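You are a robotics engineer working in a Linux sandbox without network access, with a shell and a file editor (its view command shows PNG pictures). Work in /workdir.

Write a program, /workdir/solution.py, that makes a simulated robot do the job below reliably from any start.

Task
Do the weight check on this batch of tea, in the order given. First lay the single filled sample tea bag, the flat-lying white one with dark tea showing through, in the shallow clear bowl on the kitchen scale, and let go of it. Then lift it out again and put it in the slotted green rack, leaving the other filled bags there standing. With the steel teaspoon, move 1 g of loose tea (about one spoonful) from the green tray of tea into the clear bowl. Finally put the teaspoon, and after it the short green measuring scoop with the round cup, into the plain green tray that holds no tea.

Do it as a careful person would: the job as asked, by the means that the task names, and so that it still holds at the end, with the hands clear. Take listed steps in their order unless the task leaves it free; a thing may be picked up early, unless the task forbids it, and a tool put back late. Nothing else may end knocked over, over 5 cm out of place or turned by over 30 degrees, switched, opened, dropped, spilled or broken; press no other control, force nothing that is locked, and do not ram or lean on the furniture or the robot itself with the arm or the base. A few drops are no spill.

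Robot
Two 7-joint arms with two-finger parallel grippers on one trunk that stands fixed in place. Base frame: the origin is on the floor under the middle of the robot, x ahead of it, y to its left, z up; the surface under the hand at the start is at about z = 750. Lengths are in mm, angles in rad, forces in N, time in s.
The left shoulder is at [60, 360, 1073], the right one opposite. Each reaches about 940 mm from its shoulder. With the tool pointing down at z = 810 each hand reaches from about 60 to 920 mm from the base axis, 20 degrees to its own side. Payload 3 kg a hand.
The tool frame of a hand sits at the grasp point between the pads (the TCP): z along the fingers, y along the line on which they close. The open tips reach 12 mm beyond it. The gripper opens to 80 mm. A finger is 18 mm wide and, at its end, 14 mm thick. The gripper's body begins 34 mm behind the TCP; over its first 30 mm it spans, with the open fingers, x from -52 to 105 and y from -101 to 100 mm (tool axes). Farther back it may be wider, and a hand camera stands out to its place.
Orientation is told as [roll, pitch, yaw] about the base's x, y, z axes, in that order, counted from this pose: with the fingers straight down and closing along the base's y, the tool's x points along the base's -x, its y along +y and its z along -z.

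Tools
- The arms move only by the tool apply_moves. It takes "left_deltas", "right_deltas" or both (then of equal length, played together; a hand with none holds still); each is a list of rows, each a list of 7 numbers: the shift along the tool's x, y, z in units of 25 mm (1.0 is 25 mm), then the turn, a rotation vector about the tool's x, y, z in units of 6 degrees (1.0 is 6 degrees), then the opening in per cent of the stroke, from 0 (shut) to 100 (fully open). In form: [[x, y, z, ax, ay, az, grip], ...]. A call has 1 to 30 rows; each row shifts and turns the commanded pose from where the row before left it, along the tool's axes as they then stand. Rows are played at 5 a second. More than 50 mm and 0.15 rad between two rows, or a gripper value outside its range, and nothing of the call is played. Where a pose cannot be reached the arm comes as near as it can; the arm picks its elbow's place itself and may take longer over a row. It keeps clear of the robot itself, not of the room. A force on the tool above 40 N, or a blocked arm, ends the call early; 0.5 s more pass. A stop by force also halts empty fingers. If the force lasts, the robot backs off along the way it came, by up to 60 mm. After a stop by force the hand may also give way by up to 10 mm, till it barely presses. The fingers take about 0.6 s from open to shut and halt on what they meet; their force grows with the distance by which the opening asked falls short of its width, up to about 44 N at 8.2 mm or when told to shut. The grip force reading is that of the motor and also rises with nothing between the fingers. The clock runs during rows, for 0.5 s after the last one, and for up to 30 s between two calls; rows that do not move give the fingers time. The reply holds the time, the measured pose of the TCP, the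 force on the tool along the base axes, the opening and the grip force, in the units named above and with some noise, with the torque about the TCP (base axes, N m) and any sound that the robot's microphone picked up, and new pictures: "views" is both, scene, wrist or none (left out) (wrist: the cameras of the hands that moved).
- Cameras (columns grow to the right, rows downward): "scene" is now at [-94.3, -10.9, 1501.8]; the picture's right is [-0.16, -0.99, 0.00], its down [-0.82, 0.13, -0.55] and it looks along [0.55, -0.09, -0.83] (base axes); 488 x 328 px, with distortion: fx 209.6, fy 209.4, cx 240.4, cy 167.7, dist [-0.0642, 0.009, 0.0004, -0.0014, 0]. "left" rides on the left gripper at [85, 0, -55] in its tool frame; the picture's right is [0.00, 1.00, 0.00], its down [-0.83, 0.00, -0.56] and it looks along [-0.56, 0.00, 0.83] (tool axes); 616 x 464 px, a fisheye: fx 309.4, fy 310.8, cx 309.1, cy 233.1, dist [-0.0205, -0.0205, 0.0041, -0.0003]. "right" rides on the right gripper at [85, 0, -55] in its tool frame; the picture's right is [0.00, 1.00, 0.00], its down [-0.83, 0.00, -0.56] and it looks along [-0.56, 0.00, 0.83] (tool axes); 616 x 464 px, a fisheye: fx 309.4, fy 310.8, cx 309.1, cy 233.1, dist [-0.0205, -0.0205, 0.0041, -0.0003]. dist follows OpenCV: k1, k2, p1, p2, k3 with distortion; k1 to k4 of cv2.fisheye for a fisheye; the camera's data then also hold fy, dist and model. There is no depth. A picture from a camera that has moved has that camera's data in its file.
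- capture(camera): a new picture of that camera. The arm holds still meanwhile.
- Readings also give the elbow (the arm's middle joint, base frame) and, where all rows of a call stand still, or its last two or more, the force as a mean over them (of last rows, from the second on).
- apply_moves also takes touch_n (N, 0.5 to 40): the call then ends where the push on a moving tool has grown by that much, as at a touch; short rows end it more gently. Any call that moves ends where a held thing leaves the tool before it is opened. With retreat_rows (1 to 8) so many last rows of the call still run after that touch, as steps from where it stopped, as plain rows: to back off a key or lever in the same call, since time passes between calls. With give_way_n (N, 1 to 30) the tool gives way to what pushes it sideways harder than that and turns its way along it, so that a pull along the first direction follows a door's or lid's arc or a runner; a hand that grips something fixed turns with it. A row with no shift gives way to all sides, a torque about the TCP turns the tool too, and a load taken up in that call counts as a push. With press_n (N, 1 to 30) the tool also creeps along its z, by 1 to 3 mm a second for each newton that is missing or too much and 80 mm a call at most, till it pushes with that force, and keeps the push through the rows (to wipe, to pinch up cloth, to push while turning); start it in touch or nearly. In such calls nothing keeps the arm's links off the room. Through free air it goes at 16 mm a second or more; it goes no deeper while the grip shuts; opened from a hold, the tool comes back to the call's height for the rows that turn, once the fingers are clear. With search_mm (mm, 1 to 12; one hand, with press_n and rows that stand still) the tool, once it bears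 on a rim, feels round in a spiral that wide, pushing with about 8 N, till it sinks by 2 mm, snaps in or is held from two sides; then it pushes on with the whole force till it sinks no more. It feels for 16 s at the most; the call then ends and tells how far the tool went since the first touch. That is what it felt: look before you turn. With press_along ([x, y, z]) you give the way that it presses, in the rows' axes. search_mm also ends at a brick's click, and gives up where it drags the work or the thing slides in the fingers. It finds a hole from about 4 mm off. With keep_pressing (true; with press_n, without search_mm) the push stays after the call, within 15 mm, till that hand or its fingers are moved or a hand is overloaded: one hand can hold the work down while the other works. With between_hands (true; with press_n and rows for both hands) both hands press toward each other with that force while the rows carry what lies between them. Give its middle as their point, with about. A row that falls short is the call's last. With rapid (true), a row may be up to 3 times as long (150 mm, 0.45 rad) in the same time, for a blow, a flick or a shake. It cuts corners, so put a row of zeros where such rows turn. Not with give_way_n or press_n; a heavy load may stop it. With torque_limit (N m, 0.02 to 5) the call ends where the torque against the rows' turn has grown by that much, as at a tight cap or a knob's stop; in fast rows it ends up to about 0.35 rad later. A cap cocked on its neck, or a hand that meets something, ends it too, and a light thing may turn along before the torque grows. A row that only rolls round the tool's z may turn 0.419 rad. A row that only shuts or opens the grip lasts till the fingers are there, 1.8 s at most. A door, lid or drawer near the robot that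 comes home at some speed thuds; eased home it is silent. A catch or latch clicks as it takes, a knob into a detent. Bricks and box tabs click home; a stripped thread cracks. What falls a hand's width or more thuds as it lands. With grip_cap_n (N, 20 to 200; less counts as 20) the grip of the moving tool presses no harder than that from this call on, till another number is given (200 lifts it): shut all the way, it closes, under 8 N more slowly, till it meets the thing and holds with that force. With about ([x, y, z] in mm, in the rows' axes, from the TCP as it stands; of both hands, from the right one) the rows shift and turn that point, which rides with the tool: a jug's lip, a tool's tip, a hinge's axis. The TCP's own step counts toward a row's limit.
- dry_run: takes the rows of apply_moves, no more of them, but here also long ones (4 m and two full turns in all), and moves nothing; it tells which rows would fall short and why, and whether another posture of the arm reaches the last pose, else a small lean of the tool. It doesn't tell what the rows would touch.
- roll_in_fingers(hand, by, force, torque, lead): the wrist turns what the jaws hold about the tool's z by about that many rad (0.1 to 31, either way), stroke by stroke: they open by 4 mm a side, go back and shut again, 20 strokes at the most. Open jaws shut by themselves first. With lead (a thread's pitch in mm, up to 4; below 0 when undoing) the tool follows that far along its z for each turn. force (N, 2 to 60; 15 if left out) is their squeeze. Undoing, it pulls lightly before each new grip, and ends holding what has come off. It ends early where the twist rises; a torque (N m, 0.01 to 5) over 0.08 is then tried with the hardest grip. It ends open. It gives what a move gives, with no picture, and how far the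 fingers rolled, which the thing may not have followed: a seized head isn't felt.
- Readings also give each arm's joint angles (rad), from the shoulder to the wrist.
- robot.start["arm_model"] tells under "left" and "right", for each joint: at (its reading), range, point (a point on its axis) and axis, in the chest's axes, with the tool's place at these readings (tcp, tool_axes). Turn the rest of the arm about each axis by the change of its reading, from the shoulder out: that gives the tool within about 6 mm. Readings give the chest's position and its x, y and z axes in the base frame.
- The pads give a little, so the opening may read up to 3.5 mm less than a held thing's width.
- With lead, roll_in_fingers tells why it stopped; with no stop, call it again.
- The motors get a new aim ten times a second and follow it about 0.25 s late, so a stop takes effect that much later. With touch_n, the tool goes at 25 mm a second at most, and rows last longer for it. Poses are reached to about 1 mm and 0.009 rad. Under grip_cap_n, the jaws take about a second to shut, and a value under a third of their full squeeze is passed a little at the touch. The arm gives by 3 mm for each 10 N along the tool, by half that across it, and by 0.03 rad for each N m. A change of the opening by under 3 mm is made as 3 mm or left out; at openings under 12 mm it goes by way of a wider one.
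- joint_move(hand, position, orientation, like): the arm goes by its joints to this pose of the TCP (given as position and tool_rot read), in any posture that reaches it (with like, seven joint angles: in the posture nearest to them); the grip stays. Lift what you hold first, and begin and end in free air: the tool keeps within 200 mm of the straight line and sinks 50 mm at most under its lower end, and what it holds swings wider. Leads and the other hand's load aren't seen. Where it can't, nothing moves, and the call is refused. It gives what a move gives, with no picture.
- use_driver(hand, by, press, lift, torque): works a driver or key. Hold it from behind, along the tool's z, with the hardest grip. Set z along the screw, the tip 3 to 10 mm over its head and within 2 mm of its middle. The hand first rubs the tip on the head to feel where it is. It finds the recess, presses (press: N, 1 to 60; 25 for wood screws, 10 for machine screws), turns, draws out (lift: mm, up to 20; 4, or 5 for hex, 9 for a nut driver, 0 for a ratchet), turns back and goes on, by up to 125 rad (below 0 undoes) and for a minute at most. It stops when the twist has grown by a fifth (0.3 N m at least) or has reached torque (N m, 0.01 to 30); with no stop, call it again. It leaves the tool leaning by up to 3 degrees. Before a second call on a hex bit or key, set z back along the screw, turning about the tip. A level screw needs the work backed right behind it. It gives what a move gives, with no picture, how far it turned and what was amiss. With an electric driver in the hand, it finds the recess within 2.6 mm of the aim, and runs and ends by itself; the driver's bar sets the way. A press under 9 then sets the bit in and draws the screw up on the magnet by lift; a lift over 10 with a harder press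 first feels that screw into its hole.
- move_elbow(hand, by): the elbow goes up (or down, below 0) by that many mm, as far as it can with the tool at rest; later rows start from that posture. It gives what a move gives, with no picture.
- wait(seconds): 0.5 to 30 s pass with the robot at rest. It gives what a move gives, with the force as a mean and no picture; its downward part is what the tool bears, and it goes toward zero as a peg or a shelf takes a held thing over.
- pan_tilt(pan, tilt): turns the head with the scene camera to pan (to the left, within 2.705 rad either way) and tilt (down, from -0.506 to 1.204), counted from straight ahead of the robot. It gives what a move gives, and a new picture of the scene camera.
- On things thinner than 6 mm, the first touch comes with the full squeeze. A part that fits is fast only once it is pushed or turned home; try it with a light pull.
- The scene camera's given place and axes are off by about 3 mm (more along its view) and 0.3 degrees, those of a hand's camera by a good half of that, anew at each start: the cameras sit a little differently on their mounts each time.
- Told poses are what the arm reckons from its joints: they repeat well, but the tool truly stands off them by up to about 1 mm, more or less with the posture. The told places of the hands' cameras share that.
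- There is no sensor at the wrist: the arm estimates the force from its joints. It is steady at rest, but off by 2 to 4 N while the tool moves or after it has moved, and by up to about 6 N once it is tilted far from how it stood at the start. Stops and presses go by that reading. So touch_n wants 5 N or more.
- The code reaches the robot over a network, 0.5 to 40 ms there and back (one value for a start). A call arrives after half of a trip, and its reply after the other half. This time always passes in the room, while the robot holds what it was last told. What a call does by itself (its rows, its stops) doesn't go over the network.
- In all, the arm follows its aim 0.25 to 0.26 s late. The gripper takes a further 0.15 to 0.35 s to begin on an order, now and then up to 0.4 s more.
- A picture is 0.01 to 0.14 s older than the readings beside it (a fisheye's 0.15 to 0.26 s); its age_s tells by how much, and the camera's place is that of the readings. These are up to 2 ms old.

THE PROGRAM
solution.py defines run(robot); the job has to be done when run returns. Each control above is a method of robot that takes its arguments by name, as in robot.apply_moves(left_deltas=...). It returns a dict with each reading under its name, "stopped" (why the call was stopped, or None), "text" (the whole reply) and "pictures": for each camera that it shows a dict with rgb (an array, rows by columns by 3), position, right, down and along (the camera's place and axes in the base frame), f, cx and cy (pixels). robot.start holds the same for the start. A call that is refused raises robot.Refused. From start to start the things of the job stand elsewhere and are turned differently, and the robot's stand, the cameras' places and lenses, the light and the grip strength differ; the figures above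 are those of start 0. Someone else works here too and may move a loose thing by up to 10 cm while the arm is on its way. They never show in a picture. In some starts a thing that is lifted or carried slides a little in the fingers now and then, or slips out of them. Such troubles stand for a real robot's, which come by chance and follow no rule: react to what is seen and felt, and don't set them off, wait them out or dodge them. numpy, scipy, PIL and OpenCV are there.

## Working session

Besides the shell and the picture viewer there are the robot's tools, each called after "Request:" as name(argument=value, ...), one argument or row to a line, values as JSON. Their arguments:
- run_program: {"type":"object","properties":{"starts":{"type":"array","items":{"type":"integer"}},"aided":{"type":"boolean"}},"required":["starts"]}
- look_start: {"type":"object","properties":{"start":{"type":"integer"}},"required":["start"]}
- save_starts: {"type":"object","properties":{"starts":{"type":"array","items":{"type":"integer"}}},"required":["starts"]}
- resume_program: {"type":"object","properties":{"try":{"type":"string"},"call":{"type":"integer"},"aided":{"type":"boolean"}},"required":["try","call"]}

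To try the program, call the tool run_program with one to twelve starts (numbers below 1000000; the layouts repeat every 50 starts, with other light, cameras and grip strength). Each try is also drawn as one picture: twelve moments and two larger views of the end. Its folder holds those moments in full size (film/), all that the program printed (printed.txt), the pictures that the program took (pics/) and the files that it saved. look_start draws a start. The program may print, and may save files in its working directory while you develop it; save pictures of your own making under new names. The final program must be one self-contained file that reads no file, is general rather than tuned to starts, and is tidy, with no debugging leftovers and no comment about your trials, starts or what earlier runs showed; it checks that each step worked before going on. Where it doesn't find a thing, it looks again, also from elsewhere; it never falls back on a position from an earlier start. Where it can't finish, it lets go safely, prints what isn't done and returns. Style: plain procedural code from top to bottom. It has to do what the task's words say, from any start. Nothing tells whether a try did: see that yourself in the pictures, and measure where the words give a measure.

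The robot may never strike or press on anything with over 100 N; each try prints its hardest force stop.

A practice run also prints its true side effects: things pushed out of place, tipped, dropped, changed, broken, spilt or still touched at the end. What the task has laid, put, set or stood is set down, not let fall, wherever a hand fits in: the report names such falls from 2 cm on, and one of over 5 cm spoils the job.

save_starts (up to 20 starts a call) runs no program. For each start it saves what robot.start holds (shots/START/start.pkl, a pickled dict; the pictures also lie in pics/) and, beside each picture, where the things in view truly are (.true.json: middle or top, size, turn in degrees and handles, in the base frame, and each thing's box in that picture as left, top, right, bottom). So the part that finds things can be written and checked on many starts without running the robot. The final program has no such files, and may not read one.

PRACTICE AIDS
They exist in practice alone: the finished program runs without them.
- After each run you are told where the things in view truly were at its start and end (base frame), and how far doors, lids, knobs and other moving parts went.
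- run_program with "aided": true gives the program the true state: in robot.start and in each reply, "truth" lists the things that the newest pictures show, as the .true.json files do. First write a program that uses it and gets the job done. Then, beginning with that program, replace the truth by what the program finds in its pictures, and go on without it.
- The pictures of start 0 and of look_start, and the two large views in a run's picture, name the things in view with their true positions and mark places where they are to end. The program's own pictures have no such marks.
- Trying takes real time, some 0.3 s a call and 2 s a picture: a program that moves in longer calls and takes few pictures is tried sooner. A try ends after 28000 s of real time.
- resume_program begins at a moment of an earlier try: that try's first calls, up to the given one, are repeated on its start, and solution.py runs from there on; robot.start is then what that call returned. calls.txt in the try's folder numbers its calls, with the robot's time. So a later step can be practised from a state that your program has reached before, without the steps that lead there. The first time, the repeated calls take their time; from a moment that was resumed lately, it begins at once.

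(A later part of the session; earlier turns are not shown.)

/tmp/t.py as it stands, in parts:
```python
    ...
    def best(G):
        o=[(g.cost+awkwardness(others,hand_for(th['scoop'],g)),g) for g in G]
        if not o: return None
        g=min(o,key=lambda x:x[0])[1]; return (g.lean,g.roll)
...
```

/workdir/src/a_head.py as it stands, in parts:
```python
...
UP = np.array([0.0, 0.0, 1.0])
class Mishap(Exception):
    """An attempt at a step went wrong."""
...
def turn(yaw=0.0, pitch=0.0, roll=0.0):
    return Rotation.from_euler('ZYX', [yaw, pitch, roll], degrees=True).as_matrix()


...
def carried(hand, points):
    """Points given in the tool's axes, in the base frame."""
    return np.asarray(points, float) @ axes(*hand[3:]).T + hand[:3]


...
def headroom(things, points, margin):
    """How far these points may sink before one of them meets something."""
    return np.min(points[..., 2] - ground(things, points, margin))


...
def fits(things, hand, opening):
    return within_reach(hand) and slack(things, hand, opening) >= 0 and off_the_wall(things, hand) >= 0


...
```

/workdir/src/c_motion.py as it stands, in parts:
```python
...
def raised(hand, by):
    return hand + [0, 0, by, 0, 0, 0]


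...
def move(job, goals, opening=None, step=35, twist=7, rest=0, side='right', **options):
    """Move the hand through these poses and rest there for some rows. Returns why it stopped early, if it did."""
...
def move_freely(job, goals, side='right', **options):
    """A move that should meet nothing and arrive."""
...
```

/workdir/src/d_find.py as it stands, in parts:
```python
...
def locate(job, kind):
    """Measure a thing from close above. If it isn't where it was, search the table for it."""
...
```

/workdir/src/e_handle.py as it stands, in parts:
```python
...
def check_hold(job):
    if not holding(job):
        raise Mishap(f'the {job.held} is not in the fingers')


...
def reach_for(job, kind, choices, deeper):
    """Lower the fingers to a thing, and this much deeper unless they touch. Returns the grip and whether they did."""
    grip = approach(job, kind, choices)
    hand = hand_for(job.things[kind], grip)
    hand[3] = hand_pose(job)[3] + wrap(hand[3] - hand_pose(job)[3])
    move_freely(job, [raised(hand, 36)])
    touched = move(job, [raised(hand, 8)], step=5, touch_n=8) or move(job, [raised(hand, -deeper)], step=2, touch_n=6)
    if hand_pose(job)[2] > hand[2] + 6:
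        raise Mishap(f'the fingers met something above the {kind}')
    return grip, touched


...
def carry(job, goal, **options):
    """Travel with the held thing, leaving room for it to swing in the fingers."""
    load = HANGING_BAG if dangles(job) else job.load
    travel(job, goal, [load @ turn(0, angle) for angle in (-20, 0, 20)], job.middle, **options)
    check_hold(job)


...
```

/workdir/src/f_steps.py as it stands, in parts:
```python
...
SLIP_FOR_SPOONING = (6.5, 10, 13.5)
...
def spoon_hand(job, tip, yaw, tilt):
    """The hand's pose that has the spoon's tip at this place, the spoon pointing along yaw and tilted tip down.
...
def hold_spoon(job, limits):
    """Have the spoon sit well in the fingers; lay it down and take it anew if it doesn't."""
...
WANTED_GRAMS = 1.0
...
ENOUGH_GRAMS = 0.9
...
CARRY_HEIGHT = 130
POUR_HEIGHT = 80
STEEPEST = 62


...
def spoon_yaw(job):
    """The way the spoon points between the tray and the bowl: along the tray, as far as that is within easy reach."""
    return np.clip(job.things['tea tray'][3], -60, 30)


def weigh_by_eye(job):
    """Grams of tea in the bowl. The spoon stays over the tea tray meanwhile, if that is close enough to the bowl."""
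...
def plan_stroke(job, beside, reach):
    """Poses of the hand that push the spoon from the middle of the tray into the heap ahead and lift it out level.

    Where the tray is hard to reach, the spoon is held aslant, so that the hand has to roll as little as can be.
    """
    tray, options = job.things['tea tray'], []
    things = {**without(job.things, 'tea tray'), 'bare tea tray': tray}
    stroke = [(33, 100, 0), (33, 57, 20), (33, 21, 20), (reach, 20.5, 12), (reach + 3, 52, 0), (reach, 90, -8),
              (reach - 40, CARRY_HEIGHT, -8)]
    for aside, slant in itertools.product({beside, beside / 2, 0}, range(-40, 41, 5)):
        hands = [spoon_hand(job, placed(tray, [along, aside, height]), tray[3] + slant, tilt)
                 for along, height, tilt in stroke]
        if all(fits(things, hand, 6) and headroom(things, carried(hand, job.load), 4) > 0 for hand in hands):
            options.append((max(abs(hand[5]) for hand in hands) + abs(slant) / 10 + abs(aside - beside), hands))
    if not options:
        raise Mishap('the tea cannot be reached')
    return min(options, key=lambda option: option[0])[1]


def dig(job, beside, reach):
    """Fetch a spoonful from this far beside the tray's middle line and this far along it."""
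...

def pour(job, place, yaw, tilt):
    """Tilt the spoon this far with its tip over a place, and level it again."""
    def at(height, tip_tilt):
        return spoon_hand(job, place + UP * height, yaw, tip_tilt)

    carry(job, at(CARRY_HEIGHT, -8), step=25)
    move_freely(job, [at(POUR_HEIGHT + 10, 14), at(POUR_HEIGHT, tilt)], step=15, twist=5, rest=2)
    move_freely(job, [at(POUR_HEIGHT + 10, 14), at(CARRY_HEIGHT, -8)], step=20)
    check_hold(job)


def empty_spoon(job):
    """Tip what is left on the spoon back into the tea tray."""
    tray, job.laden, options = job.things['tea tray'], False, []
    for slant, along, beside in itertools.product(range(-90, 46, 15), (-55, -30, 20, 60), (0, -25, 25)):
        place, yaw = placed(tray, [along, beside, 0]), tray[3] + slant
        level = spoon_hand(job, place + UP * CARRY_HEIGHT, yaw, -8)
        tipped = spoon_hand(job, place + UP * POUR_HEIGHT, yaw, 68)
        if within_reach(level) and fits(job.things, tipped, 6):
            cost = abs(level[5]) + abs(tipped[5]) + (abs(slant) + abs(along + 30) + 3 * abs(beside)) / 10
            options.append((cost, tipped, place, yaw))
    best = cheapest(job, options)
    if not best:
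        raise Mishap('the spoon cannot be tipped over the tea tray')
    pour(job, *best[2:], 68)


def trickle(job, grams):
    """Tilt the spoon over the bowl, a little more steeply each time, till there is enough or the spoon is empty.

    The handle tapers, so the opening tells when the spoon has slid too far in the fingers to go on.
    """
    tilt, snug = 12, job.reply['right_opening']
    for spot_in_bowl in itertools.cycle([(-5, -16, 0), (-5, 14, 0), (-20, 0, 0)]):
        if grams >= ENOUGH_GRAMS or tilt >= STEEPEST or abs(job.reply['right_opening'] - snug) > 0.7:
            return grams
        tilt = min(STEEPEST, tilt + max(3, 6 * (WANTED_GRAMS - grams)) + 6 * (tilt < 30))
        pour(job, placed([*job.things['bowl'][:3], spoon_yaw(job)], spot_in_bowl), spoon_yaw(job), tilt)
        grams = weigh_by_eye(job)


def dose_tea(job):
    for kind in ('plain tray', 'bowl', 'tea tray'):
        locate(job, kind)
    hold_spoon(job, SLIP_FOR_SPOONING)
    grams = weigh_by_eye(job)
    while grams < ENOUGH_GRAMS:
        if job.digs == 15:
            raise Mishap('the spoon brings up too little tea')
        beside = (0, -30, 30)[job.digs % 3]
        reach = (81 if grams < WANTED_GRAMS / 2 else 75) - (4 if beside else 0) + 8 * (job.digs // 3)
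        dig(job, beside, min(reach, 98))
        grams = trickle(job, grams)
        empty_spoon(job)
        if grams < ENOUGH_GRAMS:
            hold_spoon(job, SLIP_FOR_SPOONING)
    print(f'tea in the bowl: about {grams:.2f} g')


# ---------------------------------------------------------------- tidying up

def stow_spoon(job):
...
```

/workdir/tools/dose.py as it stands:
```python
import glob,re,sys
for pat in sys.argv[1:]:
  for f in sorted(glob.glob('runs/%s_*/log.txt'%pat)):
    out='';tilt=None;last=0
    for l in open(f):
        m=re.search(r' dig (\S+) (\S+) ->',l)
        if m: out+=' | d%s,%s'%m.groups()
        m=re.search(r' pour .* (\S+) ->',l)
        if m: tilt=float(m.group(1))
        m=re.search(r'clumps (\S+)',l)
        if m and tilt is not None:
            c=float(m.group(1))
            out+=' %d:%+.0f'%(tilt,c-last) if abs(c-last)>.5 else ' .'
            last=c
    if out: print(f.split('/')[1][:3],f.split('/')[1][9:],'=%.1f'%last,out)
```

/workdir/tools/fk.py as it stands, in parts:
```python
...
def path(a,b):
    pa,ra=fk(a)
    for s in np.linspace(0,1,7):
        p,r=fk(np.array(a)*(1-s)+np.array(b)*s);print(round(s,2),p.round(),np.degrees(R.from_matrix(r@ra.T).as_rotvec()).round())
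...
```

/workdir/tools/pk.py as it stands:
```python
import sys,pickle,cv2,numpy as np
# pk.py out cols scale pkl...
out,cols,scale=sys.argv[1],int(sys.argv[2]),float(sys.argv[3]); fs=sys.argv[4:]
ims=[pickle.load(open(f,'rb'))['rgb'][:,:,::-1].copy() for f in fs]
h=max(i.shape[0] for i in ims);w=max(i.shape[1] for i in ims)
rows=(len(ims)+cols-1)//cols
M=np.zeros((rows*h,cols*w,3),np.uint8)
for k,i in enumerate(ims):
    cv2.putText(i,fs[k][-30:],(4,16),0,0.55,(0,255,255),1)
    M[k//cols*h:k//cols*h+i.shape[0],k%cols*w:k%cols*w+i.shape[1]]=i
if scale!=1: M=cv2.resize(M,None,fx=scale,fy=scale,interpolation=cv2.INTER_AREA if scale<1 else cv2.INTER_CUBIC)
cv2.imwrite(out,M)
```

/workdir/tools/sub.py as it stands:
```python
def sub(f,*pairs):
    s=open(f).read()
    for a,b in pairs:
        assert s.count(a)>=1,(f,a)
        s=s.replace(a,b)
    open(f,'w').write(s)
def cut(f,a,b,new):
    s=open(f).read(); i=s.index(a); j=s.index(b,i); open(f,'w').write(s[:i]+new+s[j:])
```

Request:
run_program(
  starts=[1,3,4,6,11,14],
)

```text
start 1: the program ran to its end; ended at 606 s after 368 calls; force stops 0; side effects: none; picture: runs/074_start1/film.png
truly, at the start (base frame, mm): sample tea bag middle [590.0, 117.0, 757.0], turned -90.0 degrees; weighing bowl middle [729.0, -264.0, 801.0], turned -90.0 degrees; slotted rack middle [801.0, 315.0, 781.0], turned -90.0 degrees; teaspoon middle [552.0, -93.0, 757.0], turned -29.0 degrees; tea tray middle [802.0, -80.0, 780.0], turned -89.0 degrees; bright green tray middle [791.0, 86.0, 780.0], turned -87.0 degrees; measuring scoop middle [542.0, -210.0, 763.0], turned -22.0 degrees; filled tea bag middle [703.0, 223.0, 825.0], turned -89.0 degrees; filled tea bag middle [723.0, 223.0, 825.0], turned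 -90.0 degrees; tare button middle [639.0, -251.0, 772.0], slid to -0.0 (shut 0.0, open 2.0); filled tea bag middle [740.0, 223.0, 824.0], turned -89.0 degrees; power button middle [645.0, -231.0, 772.0], slid to -0.0 (shut 0.0, open 2.0); filled tea bag middle [757.0, 222.0, 826.0], turned -90.0 degrees; filled tea bag middle [710.0, 299.0, 825.0], turned -89.0 degrees; empty tea bag middle [677.0, -407.0, 758.0]; empty tea bag middle [676.0, -402.0, 756.0]
truly, at the end (base frame, mm): sample tea bag middle [590.0, 117.0, 757.0], turned -90.0 degrees; weighing bowl middle [729.0, -264.0, 801.0], turned -90.0 degrees; slotted rack middle [801.0, 315.0, 781.0], turned -90.0 degrees; teaspoon middle [568.0, -45.0, 757.0], turned 0.0 degrees; tea tray middle [802.0, -80.0, 780.0], turned -89.0 degrees; bright green tray middle [791.0, 86.0, 780.0], turned -87.0 degrees; measuring scoop middle [542.0, -210.0, 763.0], turned -22.0 degrees; power button middle [645.0, -231.0, 772.0], slid to -0.0 (shut 0.0, open 2.0); tare button middle [639.0, -251.0, 772.0], slid to -0.0 (shut 0.0, open 2.0); kitchen scale middle [706.0, -258.0, 766.0], turned -105.0 degrees; filled tea bag middle [703.0, 223.0, 825.0], turned -89.0 degrees; filled tea bag middle [723.0, 223.0, 825.0], turned -90.0 degrees; green spoon middle [800.0, 125.0, 762.0], turned 0.0 degrees; filled tea bag middle [740.0, 223.0, 824.0], turned -89.0 degrees; filled tea bag middle [757.0, 222.0, 826.0], turned -90.0 degrees; filled tea bag middle [778.0, 223.0, 825.0], turned -91.0 degrees
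truly, parts that move: tare button slides from 0 (shut) to 2 (open) mm: -0 at the start, -0 to -0 on the way, -0 at the end; power button slides from 0 (shut) to 2 (open) mm: -0 at the start, -0 to -0 on the way, -0 at the end
C
B
C

start 3: the program ran to its end; ended at 454 s after 289 calls; force stops 1, the hardest at 40 N; side effects: teaspoon on the floor; teaspoon was dropped, not set down; teaspoon was let fall 78 cm into its place; picture: runs/074_start3/film.png
truly, at the start (base frame, mm): sample tea bag middle [490.0, 67.0, 757.0], turned -90.0 degrees; weighing bowl middle [629.0, -314.0, 801.0], turned -90.0 degrees; slotted rack middle [701.0, 265.0, 781.0], turned -90.0 degrees; teaspoon middle [432.0, -69.0, 757.0], turned 101.0 degrees; tea tray middle [702.0, -130.0, 780.0], turned -88.0 degrees; bright green tray middle [691.0, 36.0, 780.0], turned -87.0 degrees; measuring scoop middle [461.0, -320.0, 763.0], turned 92.0 degrees; filled tea bag middle [603.0, 173.0, 825.0], turned -89.0 degrees; filled tea bag middle [623.0, 174.0, 825.0], turned -90.0 degrees; filled tea bag middle [640.0, 173.0, 824.0], turned -89.0 degrees; filled tea bag middle [657.0, 172.0, 826.0], turned -90.0 degrees; filled tea bag middle [610.0, 250.0, 825.0], turned -89.0 degrees; filled tea bag middle [678.0, 173.0, 825.0], turned -91.0 degrees; filled tea bag middle [627.0, 249.0, 826.0], turned -91.0 degrees; filled tea bag middle [695.0, 173.0, 825.0], turned -90.0 degrees; filled tea bag middle [647.0, 249.0, 824.0], turned -89.0 degrees
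truly, at the end (base frame, mm): sample tea bag middle [490.0, 67.0, 757.0], turned -90.0 degrees; weighing bowl middle [629.0, -314.0, 801.0], turned -90.0 degrees; slotted rack middle [701.0, 265.0, 781.0], turned -90.0 degrees; teaspoon middle [355.0, -45.0, 8.0], turned -146.0 degrees; tea tray middle [702.0, -130.0, 780.0], turned -89.0 degrees; bright green tray middle [691.0, 36.0, 780.0], turned -87.0 degrees; measuring scoop middle [461.0, -320.0, 763.0], turned 92.0 degrees; power button middle [545.0, -281.0, 772.0], slid to -0.0 (shut 0.0, open 2.0); tare button middle [539.0, -301.0, 772.0], slid to -0.0 (shut 0.0, open 2.0); kitchen scale middle [606.0, -308.0, 766.0], turned -105.0 degrees; green spoon middle [700.0, 75.0, 762.0], turned 0.0 degrees; filled tea bag middle [603.0, 173.0, 825.0], turned -89.0 degrees; filled tea bag middle [623.0, 174.0, 825.0], turned -90.0 degrees; filled tea bag middle [640.0, 173.0, 824.0], turned -89.0 degrees; filled tea bag middle [657.0, 172.0, 826.0], turned -90.0 degrees; empty tea bag middle [576.0, -452.0, 756.0]
truly, parts that move: tare button slides from 0 (shut) to 2 (open) mm: -0 at the start, -0 to -0 on the way, -0 at the end; power button slides from 0 (shut) to 2 (open) mm: -0 at the start, -0 to -0 on the way, -0 at the end
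stopped in row 4 (right hand): the held thing left the tool; the commanded pose is now the measured one
C
stopped in row 5 (right hand): the held thing left the tool; the commanded pose is now the measured one

start 4: the program ran to its end; ended at 698 s after 402 calls; force stops 0; side effects: none; picture: runs/074_start4/film.png
truly, at the start (base frame, mm): sample tea bag middle [540.0, 17.0, 757.0], turned -90.0 degrees; weighing bowl middle [679.0, -364.0, 801.0], turned -90.0 degrees; slotted rack middle [751.0, 215.0, 781.0], turned -90.0 degrees; teaspoon middle [505.0, -115.0, 757.0], turned 3.0 degrees; tea tray middle [752.0, -180.0, 780.0], turned -88.0 degrees; bright green tray middle [741.0, -14.0, 780.0], turned -87.0 degrees; measuring scoop middle [479.0, -360.0, 763.0], turned 37.0 degrees; filled tea bag middle [653.0, 123.0, 825.0], turned -89.0 degrees; filled tea bag middle [673.0, 124.0, 825.0], turned -90.0 degrees; filled tea bag middle [660.0, 200.0, 825.0], turned -89.0 degrees; filled tea bag middle [690.0, 123.0, 824.0], turned -89.0 degrees; filled tea bag middle [677.0, 199.0, 826.0], turned -91.0 degrees; filled tea bag middle [707.0, 122.0, 826.0], turned -90.0 degrees; filled tea bag middle [697.0, 199.0, 824.0], turned -89.0 degrees; filled tea bag middle [728.0, 123.0, 825.0], turned -91.0 degrees; filled tea bag middle [715.0, 197.0, 825.0], turned -89.0 degrees
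truly, at the end (base frame, mm): sample tea bag middle [540.0, 17.0, 757.0], turned -90.0 degrees; weighing bowl middle [679.0, -364.0, 801.0], turned -90.0 degrees; slotted rack middle [751.0, 215.0, 781.0], turned -90.0 degrees; teaspoon middle [525.0, -183.0, 757.0], turned 0.0 degrees; tea tray middle [752.0, -180.0, 780.0], turned -89.0 degrees; bright green tray middle [741.0, -14.0, 780.0], turned -87.0 degrees; measuring scoop middle [479.0, -360.0, 763.0], turned 37.0 degrees; power button middle [595.0, -331.0, 772.0], slid to -0.0 (shut 0.0, open 2.0); tare button middle [589.0, -351.0, 772.0], slid to -0.0 (shut 0.0, open 2.0); kitchen scale middle [656.0, -358.0, 766.0], turned -105.0 degrees; green spoon middle [750.0, 25.0, 762.0], turned 0.0 degrees; filled tea bag middle [653.0, 123.0, 825.0], turned -89.0 degrees; filled tea bag middle [673.0, 124.0, 825.0], turned -90.0 degrees; empty tea bag middle [627.0, -506.0, 758.0]; filled tea bag middle [690.0, 123.0, 824.0], turned -89.0 degrees; filled tea bag middle [707.0, 122.0, 826.0], turned -90.0 degrees
truly, parts that move: tare button slides from 0 (shut) to 2 (open) mm: -0 at the start, -0 to -0 on the way, -0 at the end; power button slides from 0 (shut) to 2 (open) mm: -0 at the start, -0 to -0 on the way, -0 at the end
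B
C
B

start 6: the program ran to its end; ended at 492 s after 292 calls; force stops 0; side effects: none; picture: runs/074_start6/film.png
truly, at the start (base frame, mm): sample tea bag middle [540.0, 67.0, 757.0], turned -90.0 degrees; weighing bowl middle [679.0, -314.0, 801.0], turned -90.0 degrees; slotted rack middle [751.0, 265.0, 781.0], turned -90.0 degrees; teaspoon middle [469.0, -72.0, 757.0], turned 98.0 degrees; tea tray middle [752.0, -130.0, 780.0], turned -89.0 degrees; bright green tray middle [741.0, 36.0, 780.0], turned -87.0 degrees; measuring scoop middle [476.0, -275.0, 763.0], turned -108.0 degrees; power button middle [595.0, -281.0, 772.0], slid to -0.0 (shut 0.0, open 2.0); tare button middle [589.0, -301.0, 772.0], slid to -0.0 (shut 0.0, open 2.0); filled tea bag middle [653.0, 173.0, 825.0], turned -89.0 degrees; filled tea bag middle [673.0, 173.0, 825.0], turned -90.0 degrees; filled tea bag middle [690.0, 173.0, 824.0], turned -89.0 degrees; kitchen scale middle [656.0, -308.0, 766.0], turned -105.0 degrees; filled tea bag middle [707.0, 172.0, 826.0], turned -90.0 degrees; filled tea bag middle [660.0, 249.0, 825.0], turned -89.0 degrees; filled tea bag middle [677.0, 248.0, 826.0], turned -91.0 degrees
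truly, at the end (base frame, mm): sample tea bag middle [540.0, 67.0, 757.0], turned -90.0 degrees; weighing bowl middle [679.0, -314.0, 801.0], turned -90.0 degrees; slotted rack middle [751.0, 265.0, 781.0], turned -90.0 degrees; teaspoon middle [505.0, -95.0, 757.0], turned 0.0 degrees; tea tray middle [752.0, -130.0, 780.0], turned -89.0 degrees; bright green tray middle [741.0, 36.0, 780.0], turned -87.0 degrees; measuring scoop middle [476.0, -275.0, 763.0], turned -108.0 degrees; power button middle [595.0, -281.0, 772.0], slid to -0.0 (shut 0.0, open 2.0); tare button middle [589.0, -301.0, 772.0], slid to -0.0 (shut 0.0, open 2.0); kitchen scale middle [656.0, -308.0, 766.0], turned -105.0 degrees; filled tea bag middle [653.0, 173.0, 825.0], turned -89.0 degrees; green spoon middle [750.0, 75.0, 762.0], turned 0.0 degrees; filled tea bag middle [673.0, 173.0, 825.0], turned -90.0 degrees; filled tea bag middle [690.0, 173.0, 824.0], turned -89.0 degrees; filled tea bag middle [707.0, 172.0, 826.0], turned -90.0 degrees; filled tea bag middle [728.0, 173.0, 825.0], turned -91.0 degrees
truly, parts that move: power button slides from 0 (shut) to 2 (open) mm: -0 at the start, -0 to -0 on the way, -0 at the end; tare button slides from 0 (shut) to 2 (open) mm: -0 at the start, -0 to -0 on the way, -0 at the end
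stopped in row 9 (right hand): the held thing left the tool; the commanded pose is now the measured one
C
B

start 11: the program ran to its end; ended at 674 s after 387 calls; force stops 0; side effects: none; picture: runs/074_start11/film.png
truly, at the start (base frame, mm): sample tea bag middle [490.0, 67.0, 757.0], turned -90.0 degrees; weighing bowl middle [629.0, -314.0, 801.0], turned -90.0 degrees; slotted rack middle [701.0, 265.0, 781.0], turned -90.0 degrees; teaspoon middle [454.0, -58.0, 757.0], turned -48.0 degrees; tea tray middle [702.0, -130.0, 780.0], turned -89.0 degrees; bright green tray middle [691.0, 36.0, 780.0], turned -87.0 degrees; measuring scoop middle [447.0, -302.0, 763.0], turned -103.0 degrees; filled tea bag middle [603.0, 173.0, 825.0], turned -89.0 degrees; filled tea bag middle [623.0, 173.0, 825.0], turned -90.0 degrees; filled tea bag middle [640.0, 173.0, 824.0], turned -89.0 degrees; filled tea bag middle [657.0, 172.0, 826.0], turned -90.0 degrees; filled tea bag middle [610.0, 249.0, 825.0], turned -89.0 degrees; filled tea bag middle [678.0, 173.0, 825.0], turned -91.0 degrees; filled tea bag middle [627.0, 249.0, 826.0], turned -91.0 degrees; filled tea bag middle [695.0, 173.0, 825.0], turned -90.0 degrees; filled tea bag middle [648.0, 249.0, 824.0], turned -89.0 degrees
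truly, at the end (base frame, mm): sample tea bag middle [490.0, 67.0, 757.0], turned -90.0 degrees; weighing bowl middle [629.0, -314.0, 801.0], turned -90.0 degrees; slotted rack middle [701.0, 265.0, 781.0], turned -90.0 degrees; teaspoon middle [472.0, -90.0, 757.0], turned 0.0 degrees; tea tray middle [702.0, -130.0, 780.0], turned -89.0 degrees; bright green tray middle [691.0, 36.0, 780.0], turned -87.0 degrees; measuring scoop middle [447.0, -302.0, 763.0], turned -103.0 degrees; power button middle [545.0, -281.0, 772.0], slid to -0.0 (shut 0.0, open 2.0); tare button middle [539.0, -301.0, 772.0], slid to -0.0 (shut 0.0, open 2.0); kitchen scale middle [606.0, -308.0, 766.0], turned -105.0 degrees; filled tea bag middle [603.0, 173.0, 825.0], turned -89.0 degrees; filled tea bag middle [623.0, 173.0, 825.0], turned -90.0 degrees; green spoon middle [700.0, 75.0, 762.0], turned 0.0 degrees; filled tea bag middle [640.0, 173.0, 824.0], turned -89.0 degrees; filled tea bag middle [657.0, 172.0, 826.0], turned -90.0 degrees; filled tea bag middle [678.0, 173.0, 825.0], turned -91.0 degrees
truly, parts that move: power button slides from 0 (shut) to 2 (open) mm: -0 at the start, -0 to -0 on the way, -0 at the end; tare button slides from 0 (shut) to 2 (open) mm: -0 at the start, -0 to -0 on the way, -0 at the end
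C
B
C

start 14: the program ran to its end; ended at 689 s after 411 calls; force stops 0; side effects: none; picture: runs/074_start14/film.png
truly, at the start (base frame, mm): sample tea bag middle [490.0, 117.0, 757.0], turned -90.0 degrees; weighing bowl middle [629.0, -264.0, 801.0], turned -90.0 degrees; slotted rack middle [701.0, 315.0, 781.0], turned -90.0 degrees; teaspoon middle [450.0, -13.0, 757.0], turned 143.0 degrees; tea tray middle [702.0, -80.0, 780.0], turned -88.0 degrees; bright green tray middle [691.0, 86.0, 780.0], turned -87.0 degrees; measuring scoop middle [446.0, -210.0, 763.0], turned 175.0 degrees; tare button middle [539.0, -251.0, 772.0], slid to -0.0 (shut 0.0, open 2.0); power button middle [545.0, -231.0, 772.0], slid to -0.0 (shut 0.0, open 2.0); kitchen scale middle [606.0, -258.0, 766.0], turned -105.0 degrees; filled tea bag middle [657.0, 222.0, 826.0], turned -90.0 degrees; filled tea bag middle [678.0, 223.0, 825.0], turned -91.0 degrees; filled tea bag middle [640.0, 223.0, 824.0], turned -89.0 degrees; filled tea bag middle [695.0, 223.0, 825.0], turned -90.0 degrees; filled tea bag middle [623.0, 224.0, 825.0], turned -90.0 degrees; filled tea bag middle [717.0, 224.0, 824.0], turned -91.0 degrees
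truly, at the end (base frame, mm): sample tea bag middle [490.0, 117.0, 757.0], turned -90.0 degrees; weighing bowl middle [629.0, -264.0, 801.0], turned -90.0 degrees; slotted rack middle [701.0, 315.0, 781.0], turned -90.0 degrees; teaspoon middle [460.0, -41.0, 757.0], turned 0.0 degrees; tea tray middle [702.0, -80.0, 780.0], turned -88.0 degrees; bright green tray middle [691.0, 86.0, 780.0], turned -87.0 degrees; measuring scoop middle [446.0, -210.0, 763.0], turned 175.0 degrees; power button middle [545.0, -231.0, 772.0], slid to -0.0 (shut 0.0, open 2.0); tare button middle [539.0, -251.0, 772.0], slid to -0.0 (shut 0.0, open 2.0); kitchen scale middle [606.0, -258.0, 766.0], turned -105.0 degrees; filled tea bag middle [603.0, 223.0, 825.0], turned -89.0 degrees; green spoon middle [700.0, 125.0, 762.0], turned 0.0 degrees; filled tea bag middle [623.0, 224.0, 825.0], turned -90.0 degrees; filled tea bag middle [640.0, 223.0, 824.0], turned -89.0 degrees; filled tea bag middle [657.0, 222.0, 826.0], turned -90.0 degrees; filled tea bag middle [678.0, 223.0, 825.0], turned -91.0 degrees
truly, parts that move: tare button slides from 0 (shut) to 2 (open) mm: -0 at the start, -0 to -0 on the way, -0 at the end; power button slides from 0 (shut) to 2 (open) mm: -0 at the start, -0 to -0 on the way, -0 at the end
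C
B
C
```

```bash
cd /workdir; python3 tools/dose.py 074 | sed 's/ | /\n      /g'; grep -h " pour [BC] 30" runs/074*/log.txt | awk '{printf $3" "}'; echo; grep -v "choose_grip\|pour [BC]\|weigh_by" runs/074_start3/log.txt | cut -c1-230 | sed -n 3,60p
```

```text
074 1 =50.4 
      d0,85 30:+6 38:+1 42:+4 . 48:+1 51:+1 . 57:+5 . . . . .
      d30,85 30:+3 38:+5 . . . 51:+2 54:+4 57:+2 60:+2 63:+1 66:+2 . .
      d-30,85 30:+4 38:-1 42:+1 45:+2 48:+2 . 54:+1 . 60:+1 63:+4 . .
074 11 =38.0 
      d0,85 30:+2 38:+2 . 45:+3 48:+1 . . . . . 66:+1 . .
      d30,85 30:+4 . . 45:+7 48:+1 . . . . 63:+4 66:+2 . .
      d-30,85 30:+3 . . . . 51:+1 . . 60:+5 63:+2 . .
074 14 =45.5 
      d0,85 30:+6 38:+4 42:+3 45:+1 48:+3 . . 57:+2 . . . . .
      d30,85 30:+5 . 42:+2 . 48:+3 51:+4 . 57:+2 60:-1 . . . .
      d-30,85 30:+2 . 42:+2 45:+1 48:-1 . 54:+2 57:+1 60:+1 63:+1 . .
074 3 =12.6 
      d30,85 30:+3 38:+2 42:+1 . 48:+1 51:+2 . 57:+1 . . 66:+2 .
074 4 =28.8 
      d0,85 30:+4 38:+1 42:+1 . . 51:+1 54:+2 57:+5 . . . . .
      d30,85 30:+3 38:+1 42:+1 45:+2 . . . . 60:+4 . . . .
      d-30,85 30:+1 38:+2 . . . . . . . . . .
074 6 =34.0 
      d30,85 30:+4 38:+14 . 45:+2 . 51:+3 . . . . . .
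      d-30,85 . 38:+1 . 45:+4 . . . . 60:+1 63:+3 . .
C B C C B C C B C C B C B C B 
  64.7  spot pic plain tray [688.5  35.4 750.    3.3] 130 -> ([691.   37.1 750.    2.9] 0.18) p8
  68.8  spot pic bowl [ 628.  -314.3  750.     0. ] 130 -> ([ 627.2 -314.2  750.     0. ] 0.32) p9
  71.4  spot pic tea tray [ 695.3 -131.3  750.     1.4] 130 -> ([ 698.1 -130.7  750.     1.3] 0.30) p10
  75.3  spot pic spoon [428.6 -70.1 750.  101.5] 130 -> ([431.7 -68.6 750.  100.7] 0.37) p11
  77.9  roll_of_spoon -> -6 tilt None
  83.0    spot pic spoon [431.7 -68.6 750.  100.7] 120 -> ([430.9 -68.5 750.  101.9] 0.28) p13
  83.0   approach spoon .. -> grip([-15.   0.  16.] spin 180 lean 20 roll 0) hand [433.7 -83.4 821.3 -79.1  20.1   0.1] open 26.0 f 0 elbow [ 206. -286. 1356.]
  87.9   move [array([434.3, -83.3, 758. , -78.7,  20. ,   0. ])] -> stopped in row 7 (right hand): the force on the tool changed by as muc hand [434.  -83.5 764.8 -78.7  20.    0. ] F [-0.8, -0.7, 2.5] open 25.7
  93.0  pick_up spoon .. -> None hand [466.2 -82.9 825.5 -78.6  20.    0. ] open 5.9 f 33 elbow [ 216. -285. 1350.]
 103.2  measure_spoon -> [-3.   6.7  3.9] p14
 107.2    move [array([453.8, -94.5, 766.9, 180. ,  26.8,   0. ])] -> stopped in row 6 (right hand): the force on the tool changed by as muc hand [453.4 -94.4 767.6 179.8  26.5   0. ] F [-0.1, 0.0, 2.4] open 5.5
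 110.1   set_down [453.8 -94.5 766.9 180.   26.8   0. ] -> None hand [453.3 -94.9 812.7 179.8  26.4   0. ] open 17.6 f 0 elbow [ 225. -292. 1346.]
 110.1  park_spoon -> None 
 117.5  spot pic spoon [466.4 -94.6 750.   -0.2] 130 -> ([465.3 -94.8 750.   -0.7] 0.33) p15
 123.7  roll_of_spoon -> 6 tilt None
 128.7    spot pic spoon [465.3 -94.8 750.   -0.7] 120 -> ([466.3 -93.7 750.   -0.5] 0.18) p17
 128.7   approach spoon .. -> grip([-15.   0.  16.] spin 180 lean 20 roll 0) hand [450.6 -94.6 820.4 179.4  20.1   0. ] open 26.4 f 0 elbow [ 218. -295. 1351.]
 133.6   move [array([450.8, -94.1, 758. , 179.4,  20. ,   0. ])] -> stopped in row 7 (right hand): the force on the tool changed by as muc hand [450.8 -94.5 764.9 179.4  20.1   0. ] F [-0.3, 0.6, 1.4] open 26.4
 138.0   move [array([450.7, -94.6, 774.9, 179.4,  20.1,   0. ]), array([450.7, -94.6, 785.9, 179.4,  20.1,   0. ]), array([450.7, -94.6, 805.9, 179.4,  20.1,   0. ]), array([450.7, -94.6, 825.9, 179.4,  20.1,   0. ])] -> stopped 
 138.0  pick_up spoon .. !! Mishap('stopped in row 4 (right hand): the held thing left the tool; the commanded pose is now the measured one')
 141.6   unwind -> None joints [0.26, 0.22, 0.24, 2.53, -1.21, 0.23, -1.48] hand [450.7 -95.6 843.7 179.3  20.    0. ]
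 141.6  recover -> None hand [450.7 -95.6 843.7 179.3  20.    0. ] open 26.0 f 0 elbow [ 197. -303. 1364.]
 148.9  spot pic spoon [465.7 -95.2 750.   -0.7] 130 -> ([462.6 -92.  750.    0.4] 0.28) p18
 155.1  roll_of_spoon -> -18 tilt None
 165.5    spot pic spoon [462.6 -92.  750.    0.4] 120 -> ([462.2 -91.6 750.    0.2] 0.22) p20
 165.5   approach spoon .. -> grip([-15.   0.  17.] spin 180 lean 20 roll 6) hand [447.1 -92.7 821.5 180.2  20.1   5.9] open 25.7 f 0 elbow [ 179. -243. 1354.]
 170.2   move [array([447.4, -91.9, 759. , 180.3,  20. ,   6. ])] -> stopped in row 6 (right hand): the force on the tool changed by as muc hand [447.4 -92.1 767.2 180.6  20.1   5.8] F [-0.1, 1.2, 1.1] open 25.7
 174.9  pick_up spoon .. -> None hand [448.5 -92.  828.1 180.2  19.6   6.3] open 5.5 f 33 elbow [ 177. -251. 1357.]
 176.4  measure_spoon -> [ 0.5  3.3 13.6] p21
 182.7   set_down [450.7 -94.6 769.3 180.   23.4   5.8] -> None hand [450.1 -94.5 813.6 180.2  23.4   6.1] open 17.6 f 0 elbow [ 182. -232. 1348.]
 182.7  park_spoon -> None 
 190.8  spot pic spoon [466.6 -94.  750.    0.1] 130 -> ([466.4 -96.2 750.   -1.8] 0.29) p22
 196.1  roll_of_spoon -> 6 tilt None
 202.0    spot pic spoon [466.4 -96.2 750.   -1.8] 120 -> ([466.5 -94.7 750.   -1. ] 0.17) p24
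 202.0   approach spoon .. -> grip([-15.   0.  16.] spin 180 lean 20 roll 0) hand [450.8 -95.5 821.3 178.1  19.8  -0.1] open 25.7 f 0 elbow [ 175. -231. 1350.]
 207.0   move [array([451.5, -95.1, 758. , 178.6,  20. ,   0. ])] -> stopped in row 8 (right hand): the force on the tool changed by as muc hand [451.4 -94.6 765.1 178.7  20.    0.1] F [0.0, 1.3, -0.2] open 25.7
 211.7  pick_up spoon .. -> None hand [451.3 -95.7 826.  178.7  20.    0.2] open 6.2 f 33 elbow [ 174. -237. 1353.]
 214.0  measure_spoon -> [0.7 1.2 3.8] p25
 229.0  dig 30 85 -> None 
 369.0  pour [ 597.2 -314.2  750. ] 0 62 -> None 
 376.7  measure_spoon -> [ 1.3 10.  -2.9] p39
 380.6    move [array([448.9, -93.1, 766.8, 180. ,  30. ,   0.2])] -> stopped in row 6 (right hand): the force on the tool changed by as muc hand [448.2 -93.3 767.9 179.9  29.9   0.2] F [0.5, -0.7, 1.5] open 5.9
 383.5   set_down [448.9 -93.1 766.8 180.   30.    0.2] -> None hand [448.5 -93.1 812.9 179.9  29.9   0.2] open 17.8 f 0 elbow [ 238. -320. 1344.]
 383.5  park_spoon -> None 
 392.0  spot pic spoon [466.1 -94.9 750.   -0.1] 130 -> ([465.  -93.8 750.   -0.7] 0.32) p40
 398.1  roll_of_spoon -> 0 tilt None
 403.2    spot pic spoon [465.  -93.8 750.   -0.7] 120 -> ([465.5 -92.8 750.   -0.6] 0.22) p42
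 403.2   approach spoon .. -> grip([-15.   0.  16.] spin 180 lean 20 roll 0) hand [449.8 -93.9 820.2 179.4  20.1   0. ] open 26.2 f 0 elbow [ 217. -293. 1352.]
 408.0   move [array([450.3, -93.1, 758. , 179.4,  20. ,   0. ])] -> stopped in row 7 (right hand): the force on the tool changed by as muc hand [449.7 -93.4 764.8 179.3  20.1   0. ] F [-1.7, 2.1, 2.4] open 26.0
 412.7  pick_up spoon .. -> None hand [450.1 -93.9 826.2 179.3  20.1   0. ] open 5.5 f 34 elbow [ 212. -295. 1355.]
 414.2  measure_spoon -> [-0.3  5.5  1.6] p43
 420.4   set_down [451.2 -94.2 766.7 180.   25.7   0. ] -> None hand [451.9 -94.2 811.8 179.7  25.6  -0.1] open 17.6 f 0 elbow [ 222. -284. 1346.]
 420.4  park_spoon -> None 
 427.7  spot pic spoon [467.5 -94.7 750.   -0.3] 130 -> ([467.  -94.8 750.   -1.4] 0.28) p44
 433.0  roll_of_spoon -> 6 tilt None
 438.0    spot pic spoon [467.  -94.8 750.   -1.4] 120 -> ([466.9 -93.9 750.   -0.7] 0.21) p46
 438.0   approach spoon .. -> grip([-15.   0.  16.] spin 180 lean 20 roll 0) hand [451.2 -94.7 821.2 178.5  19.7   0. ] open 26.2 f 0 elbow [ 214. -290. 1352.]
 442.7   move [array([452. , -94.1, 758. , 179. ,  20. ,   0. ])] -> stopped in row 7 (right hand): the force on the tool passed its limit  hand [451.9 -94.4 764.8 178.9  19.7   0. ] F [0.0, 0.6, 2.1] open 26.2
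```

```bash
cd /workdir; grep -v "choose_grip\|pour [BC]\|weigh_by" runs/074_start3/log.txt | sed 's/\[array.*\])\]/../' | cut -c1-260 | sed -n '61,70p'; tail -8 runs/074_start3/calls.txt | cut -c1-200; python3 tools/pk.py view/a.png 3 1 runs/074_start3/p04[3467]*.pkl; grep -n "left the tool" runs/0[3-7]*/log.txt | grep -v "!!" | wc -l
```

```text
 447.4  pick_up spoon .. -> None hand [451.9 -95.  825.4 178.8  19.7   0. ] open 6.2 f 33 elbow [ 210. -289. 1354.]
 448.9  measure_spoon -> [0.6 1.2 4.7] p47
 450.6   move .. -> stopped in row 5 (right hand): the held thing left the tool; the comma hand [ 484.8 -124.7  872.9  180.7   23.1   -0.1] F [0.1, 1.2, 0.4] open 0.0
 453.1   unwind -> None joints [0.31, 0.16, 0.1, 2.54, -1.17, 0.18, -1.61] hand [ 484.9 -124.7  873.   180.6   23.2    0. ]
 453.1  recover -> None hand [ 484.9 -124.7  873.   180.6   23.2    0. ] open 26.0 f 0 elbow [ 182. -313. 1372.]
 454.0   unwind -> None joints [0.31, 0.16, 0.1, 2.54, -1.17, 0.18, -1.61] hand [ 484.9 -124.7  873.   180.6   23.2    0. ]
 454.0  recover -> None hand [ 484.9 -124.7  873.   180.6   23.2    0. ] open 26.0 f 0 elbow [ 182. -313. 1372.]
282 447.4 s apply_moves
283 448.2 s apply_moves
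284 448.9 s apply_moves
285 448.9 s capture
286 450.6 s apply_moves
287 451.5 s apply_moves
288 453.1 s apply_moves
289 454.0 s apply_moves
16
```

View /workdir/runs/074_start3/film.png

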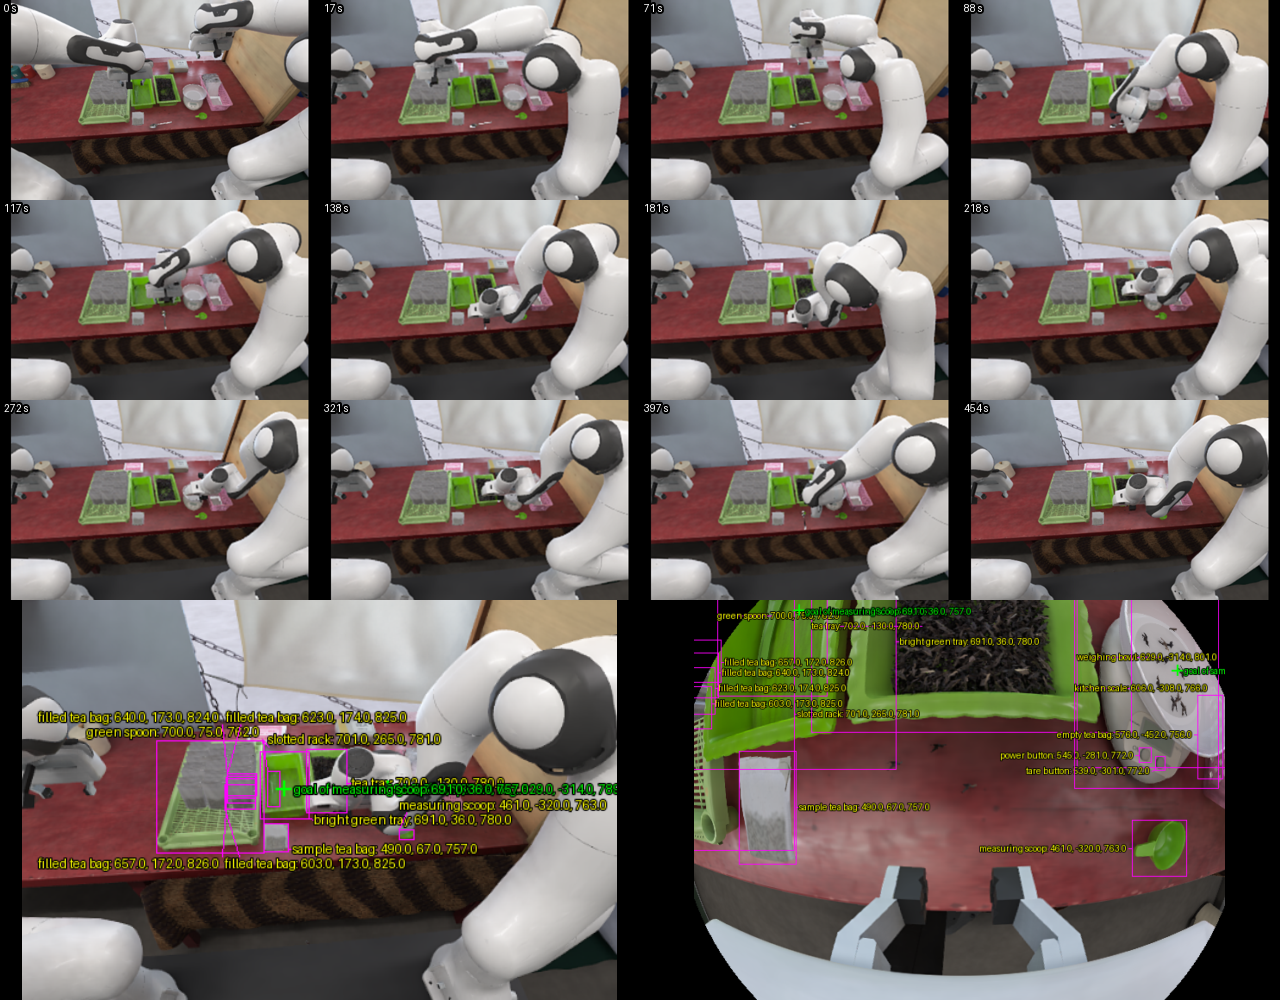

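```bash
cd /workdir; cat > /tmp/e.py <<'EOF'
import sys; sys.path.insert(0,'tools')
from sub import sub, cut
sub('src/f_steps.py',
("""STEEPEST = 62
""","""# Up to the first tilt the top of the heap rolls off the spoon bit by bit. By the second, the rest has slid off in a rush.
GENTLE_TILT = 42
STEEP_TILT = 66
"""),
("fits(things, hand, 6) and headroom(things, carried(hand, job.load), 4)","fits(things, hand, 14) and headroom(things, carried(hand, job.load), 4)"),
("    pour(job, *best[2:], 68)","    pour(job, *best[2:], 68, dwell=4)"),
)
cut('src/f_steps.py','def pour(job, place','def empty_spoon','''def pour(job, place, yaw, tilt, dwell=0):
    """Tilt the spoon this far with its tip over a place, stay so for some rows, and level it again."""
    level, tilted, tipped = (spoon_hand(job, place + UP * height, yaw, angle)
                             for height, angle in ((CARRY_HEIGHT, -8), (POUR_HEIGHT + 10, 14), (POUR_HEIGHT, tilt)))
    carry(job, level, step=25)
    move_freely(job, [tilted, *[tipped] * (dwell + 1), tilted, level], step=20)
    check_hold(job)


''')
cut('src/f_steps.py','def trickle(job, grams):','    print(f\'tea in the bowl','''def trickle(job, grams):
    """Dip the spoon over the bowl, a little more steeply each time, till there is enough or the spoon is empty.

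    The last bit is only ever taken from the top of a heap. The handle tapers, so the opening tells when the spoon has
    slid too far in the fingers to go on.
    """
    tilt, snug, yaw = 12, job.reply['right_opening'], spoon_yaw(job)
    for spot_in_bowl in itertools.cycle([(-5, -16, 0), (-5, 14, 0), (-20, 0, 0)]):
        missing = WANTED_GRAMS - grams
        steepest = STEEP_TILT if missing > 0.2 else GENTLE_TILT
        if grams >= ENOUGH_GRAMS or tilt >= steepest or abs(job.reply['right_opening'] - snug) > 0.7:
            return grams
        tilt = min(steepest, tilt + max(3, 6 * missing) * (2 if tilt < 30 else 1))
        pour(job, job.things['bowl'][:3] + turn(yaw) @ spot_in_bowl, yaw, tilt)
        grams = weigh_by_eye(job)


def dose_tea(job):
    """Fetch spoonfuls till there is enough in the bowl, digging deeper after each one that brought little."""
    for kind in ('plain tray', 'bowl', 'tea tray'):
        locate(job, kind)
    hold_spoon(job, SLIP_FOR_SPOONING)
    grams, deeper = weigh_by_eye(job), 0
    while grams < ENOUGH_GRAMS:
        if job.digs == 15:
            raise Mishap('the spoon brings up too little tea')
        beside, missing = (0, -30, 30)[job.digs % 3], WANTED_GRAMS - grams
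        dig(job, beside, min((81 if missing > 0.5 else 77) - (4 if beside else 0) + deeper, 98))
        grams = trickle(job, grams)
        deeper += 5 * (WANTED_GRAMS - grams > 0.55 * missing)
        empty_spoon(job)
        if grams < ENOUGH_GRAMS:
            hold_spoon(job, SLIP_FOR_SPOONING)
''')
sub('src/e_handle.py',
("touched = move(job, [raised(hand, 8)], step=5, touch_n=8) or move(job, [raised(hand, -deeper)], step=2, touch_n=6)",
 "touched = move(job, [raised(hand, 6)], step=5, touch_n=8) or move(job, [raised(hand, -deeper)], step=1, touch_n=6)"),
)
EOF
python3 /tmp/e.py; tools/build.sh dbg; awk 'length>120' src/*.py; sed -i 's/pour .\* (\\S+) ->/pour .* (\\S+) ->/' tools/dose.py; grep -n "hand_pose(job)\[2\] > hand\[2\]" src/e_handle.py
```

```text
1353 solution.py
# Up to the first tilt the top of the heap rolls off the spoon bit by bit. By the second, the rest has slid off in a rush.
115:    if hand_pose(job)[2] > hand[2] + 6:
```

```bash
cd /workdir; cat > /tmp/e.py <<'EOF'
import sys; sys.path.insert(0,'tools')
from sub import sub, cut
sub('src/f_steps.py',
("# Up to the first tilt the top of the heap rolls off the spoon bit by bit. By the second, the rest has slid off in a rush.",
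 "# Up to the first tilt, the top of the heap rolls off the spoon bit by bit. The rest comes in rushes, up to the second."))
sub('src/e_handle.py',("move(job, [raised(hand, 6)], step=5","move(job, [raised(hand, 8)], step=5"))
EOF
python3 /tmp/e.py; tools/build.sh dbg; awk 'length>120' src/*.py
```

```text
1353 solution.py
```

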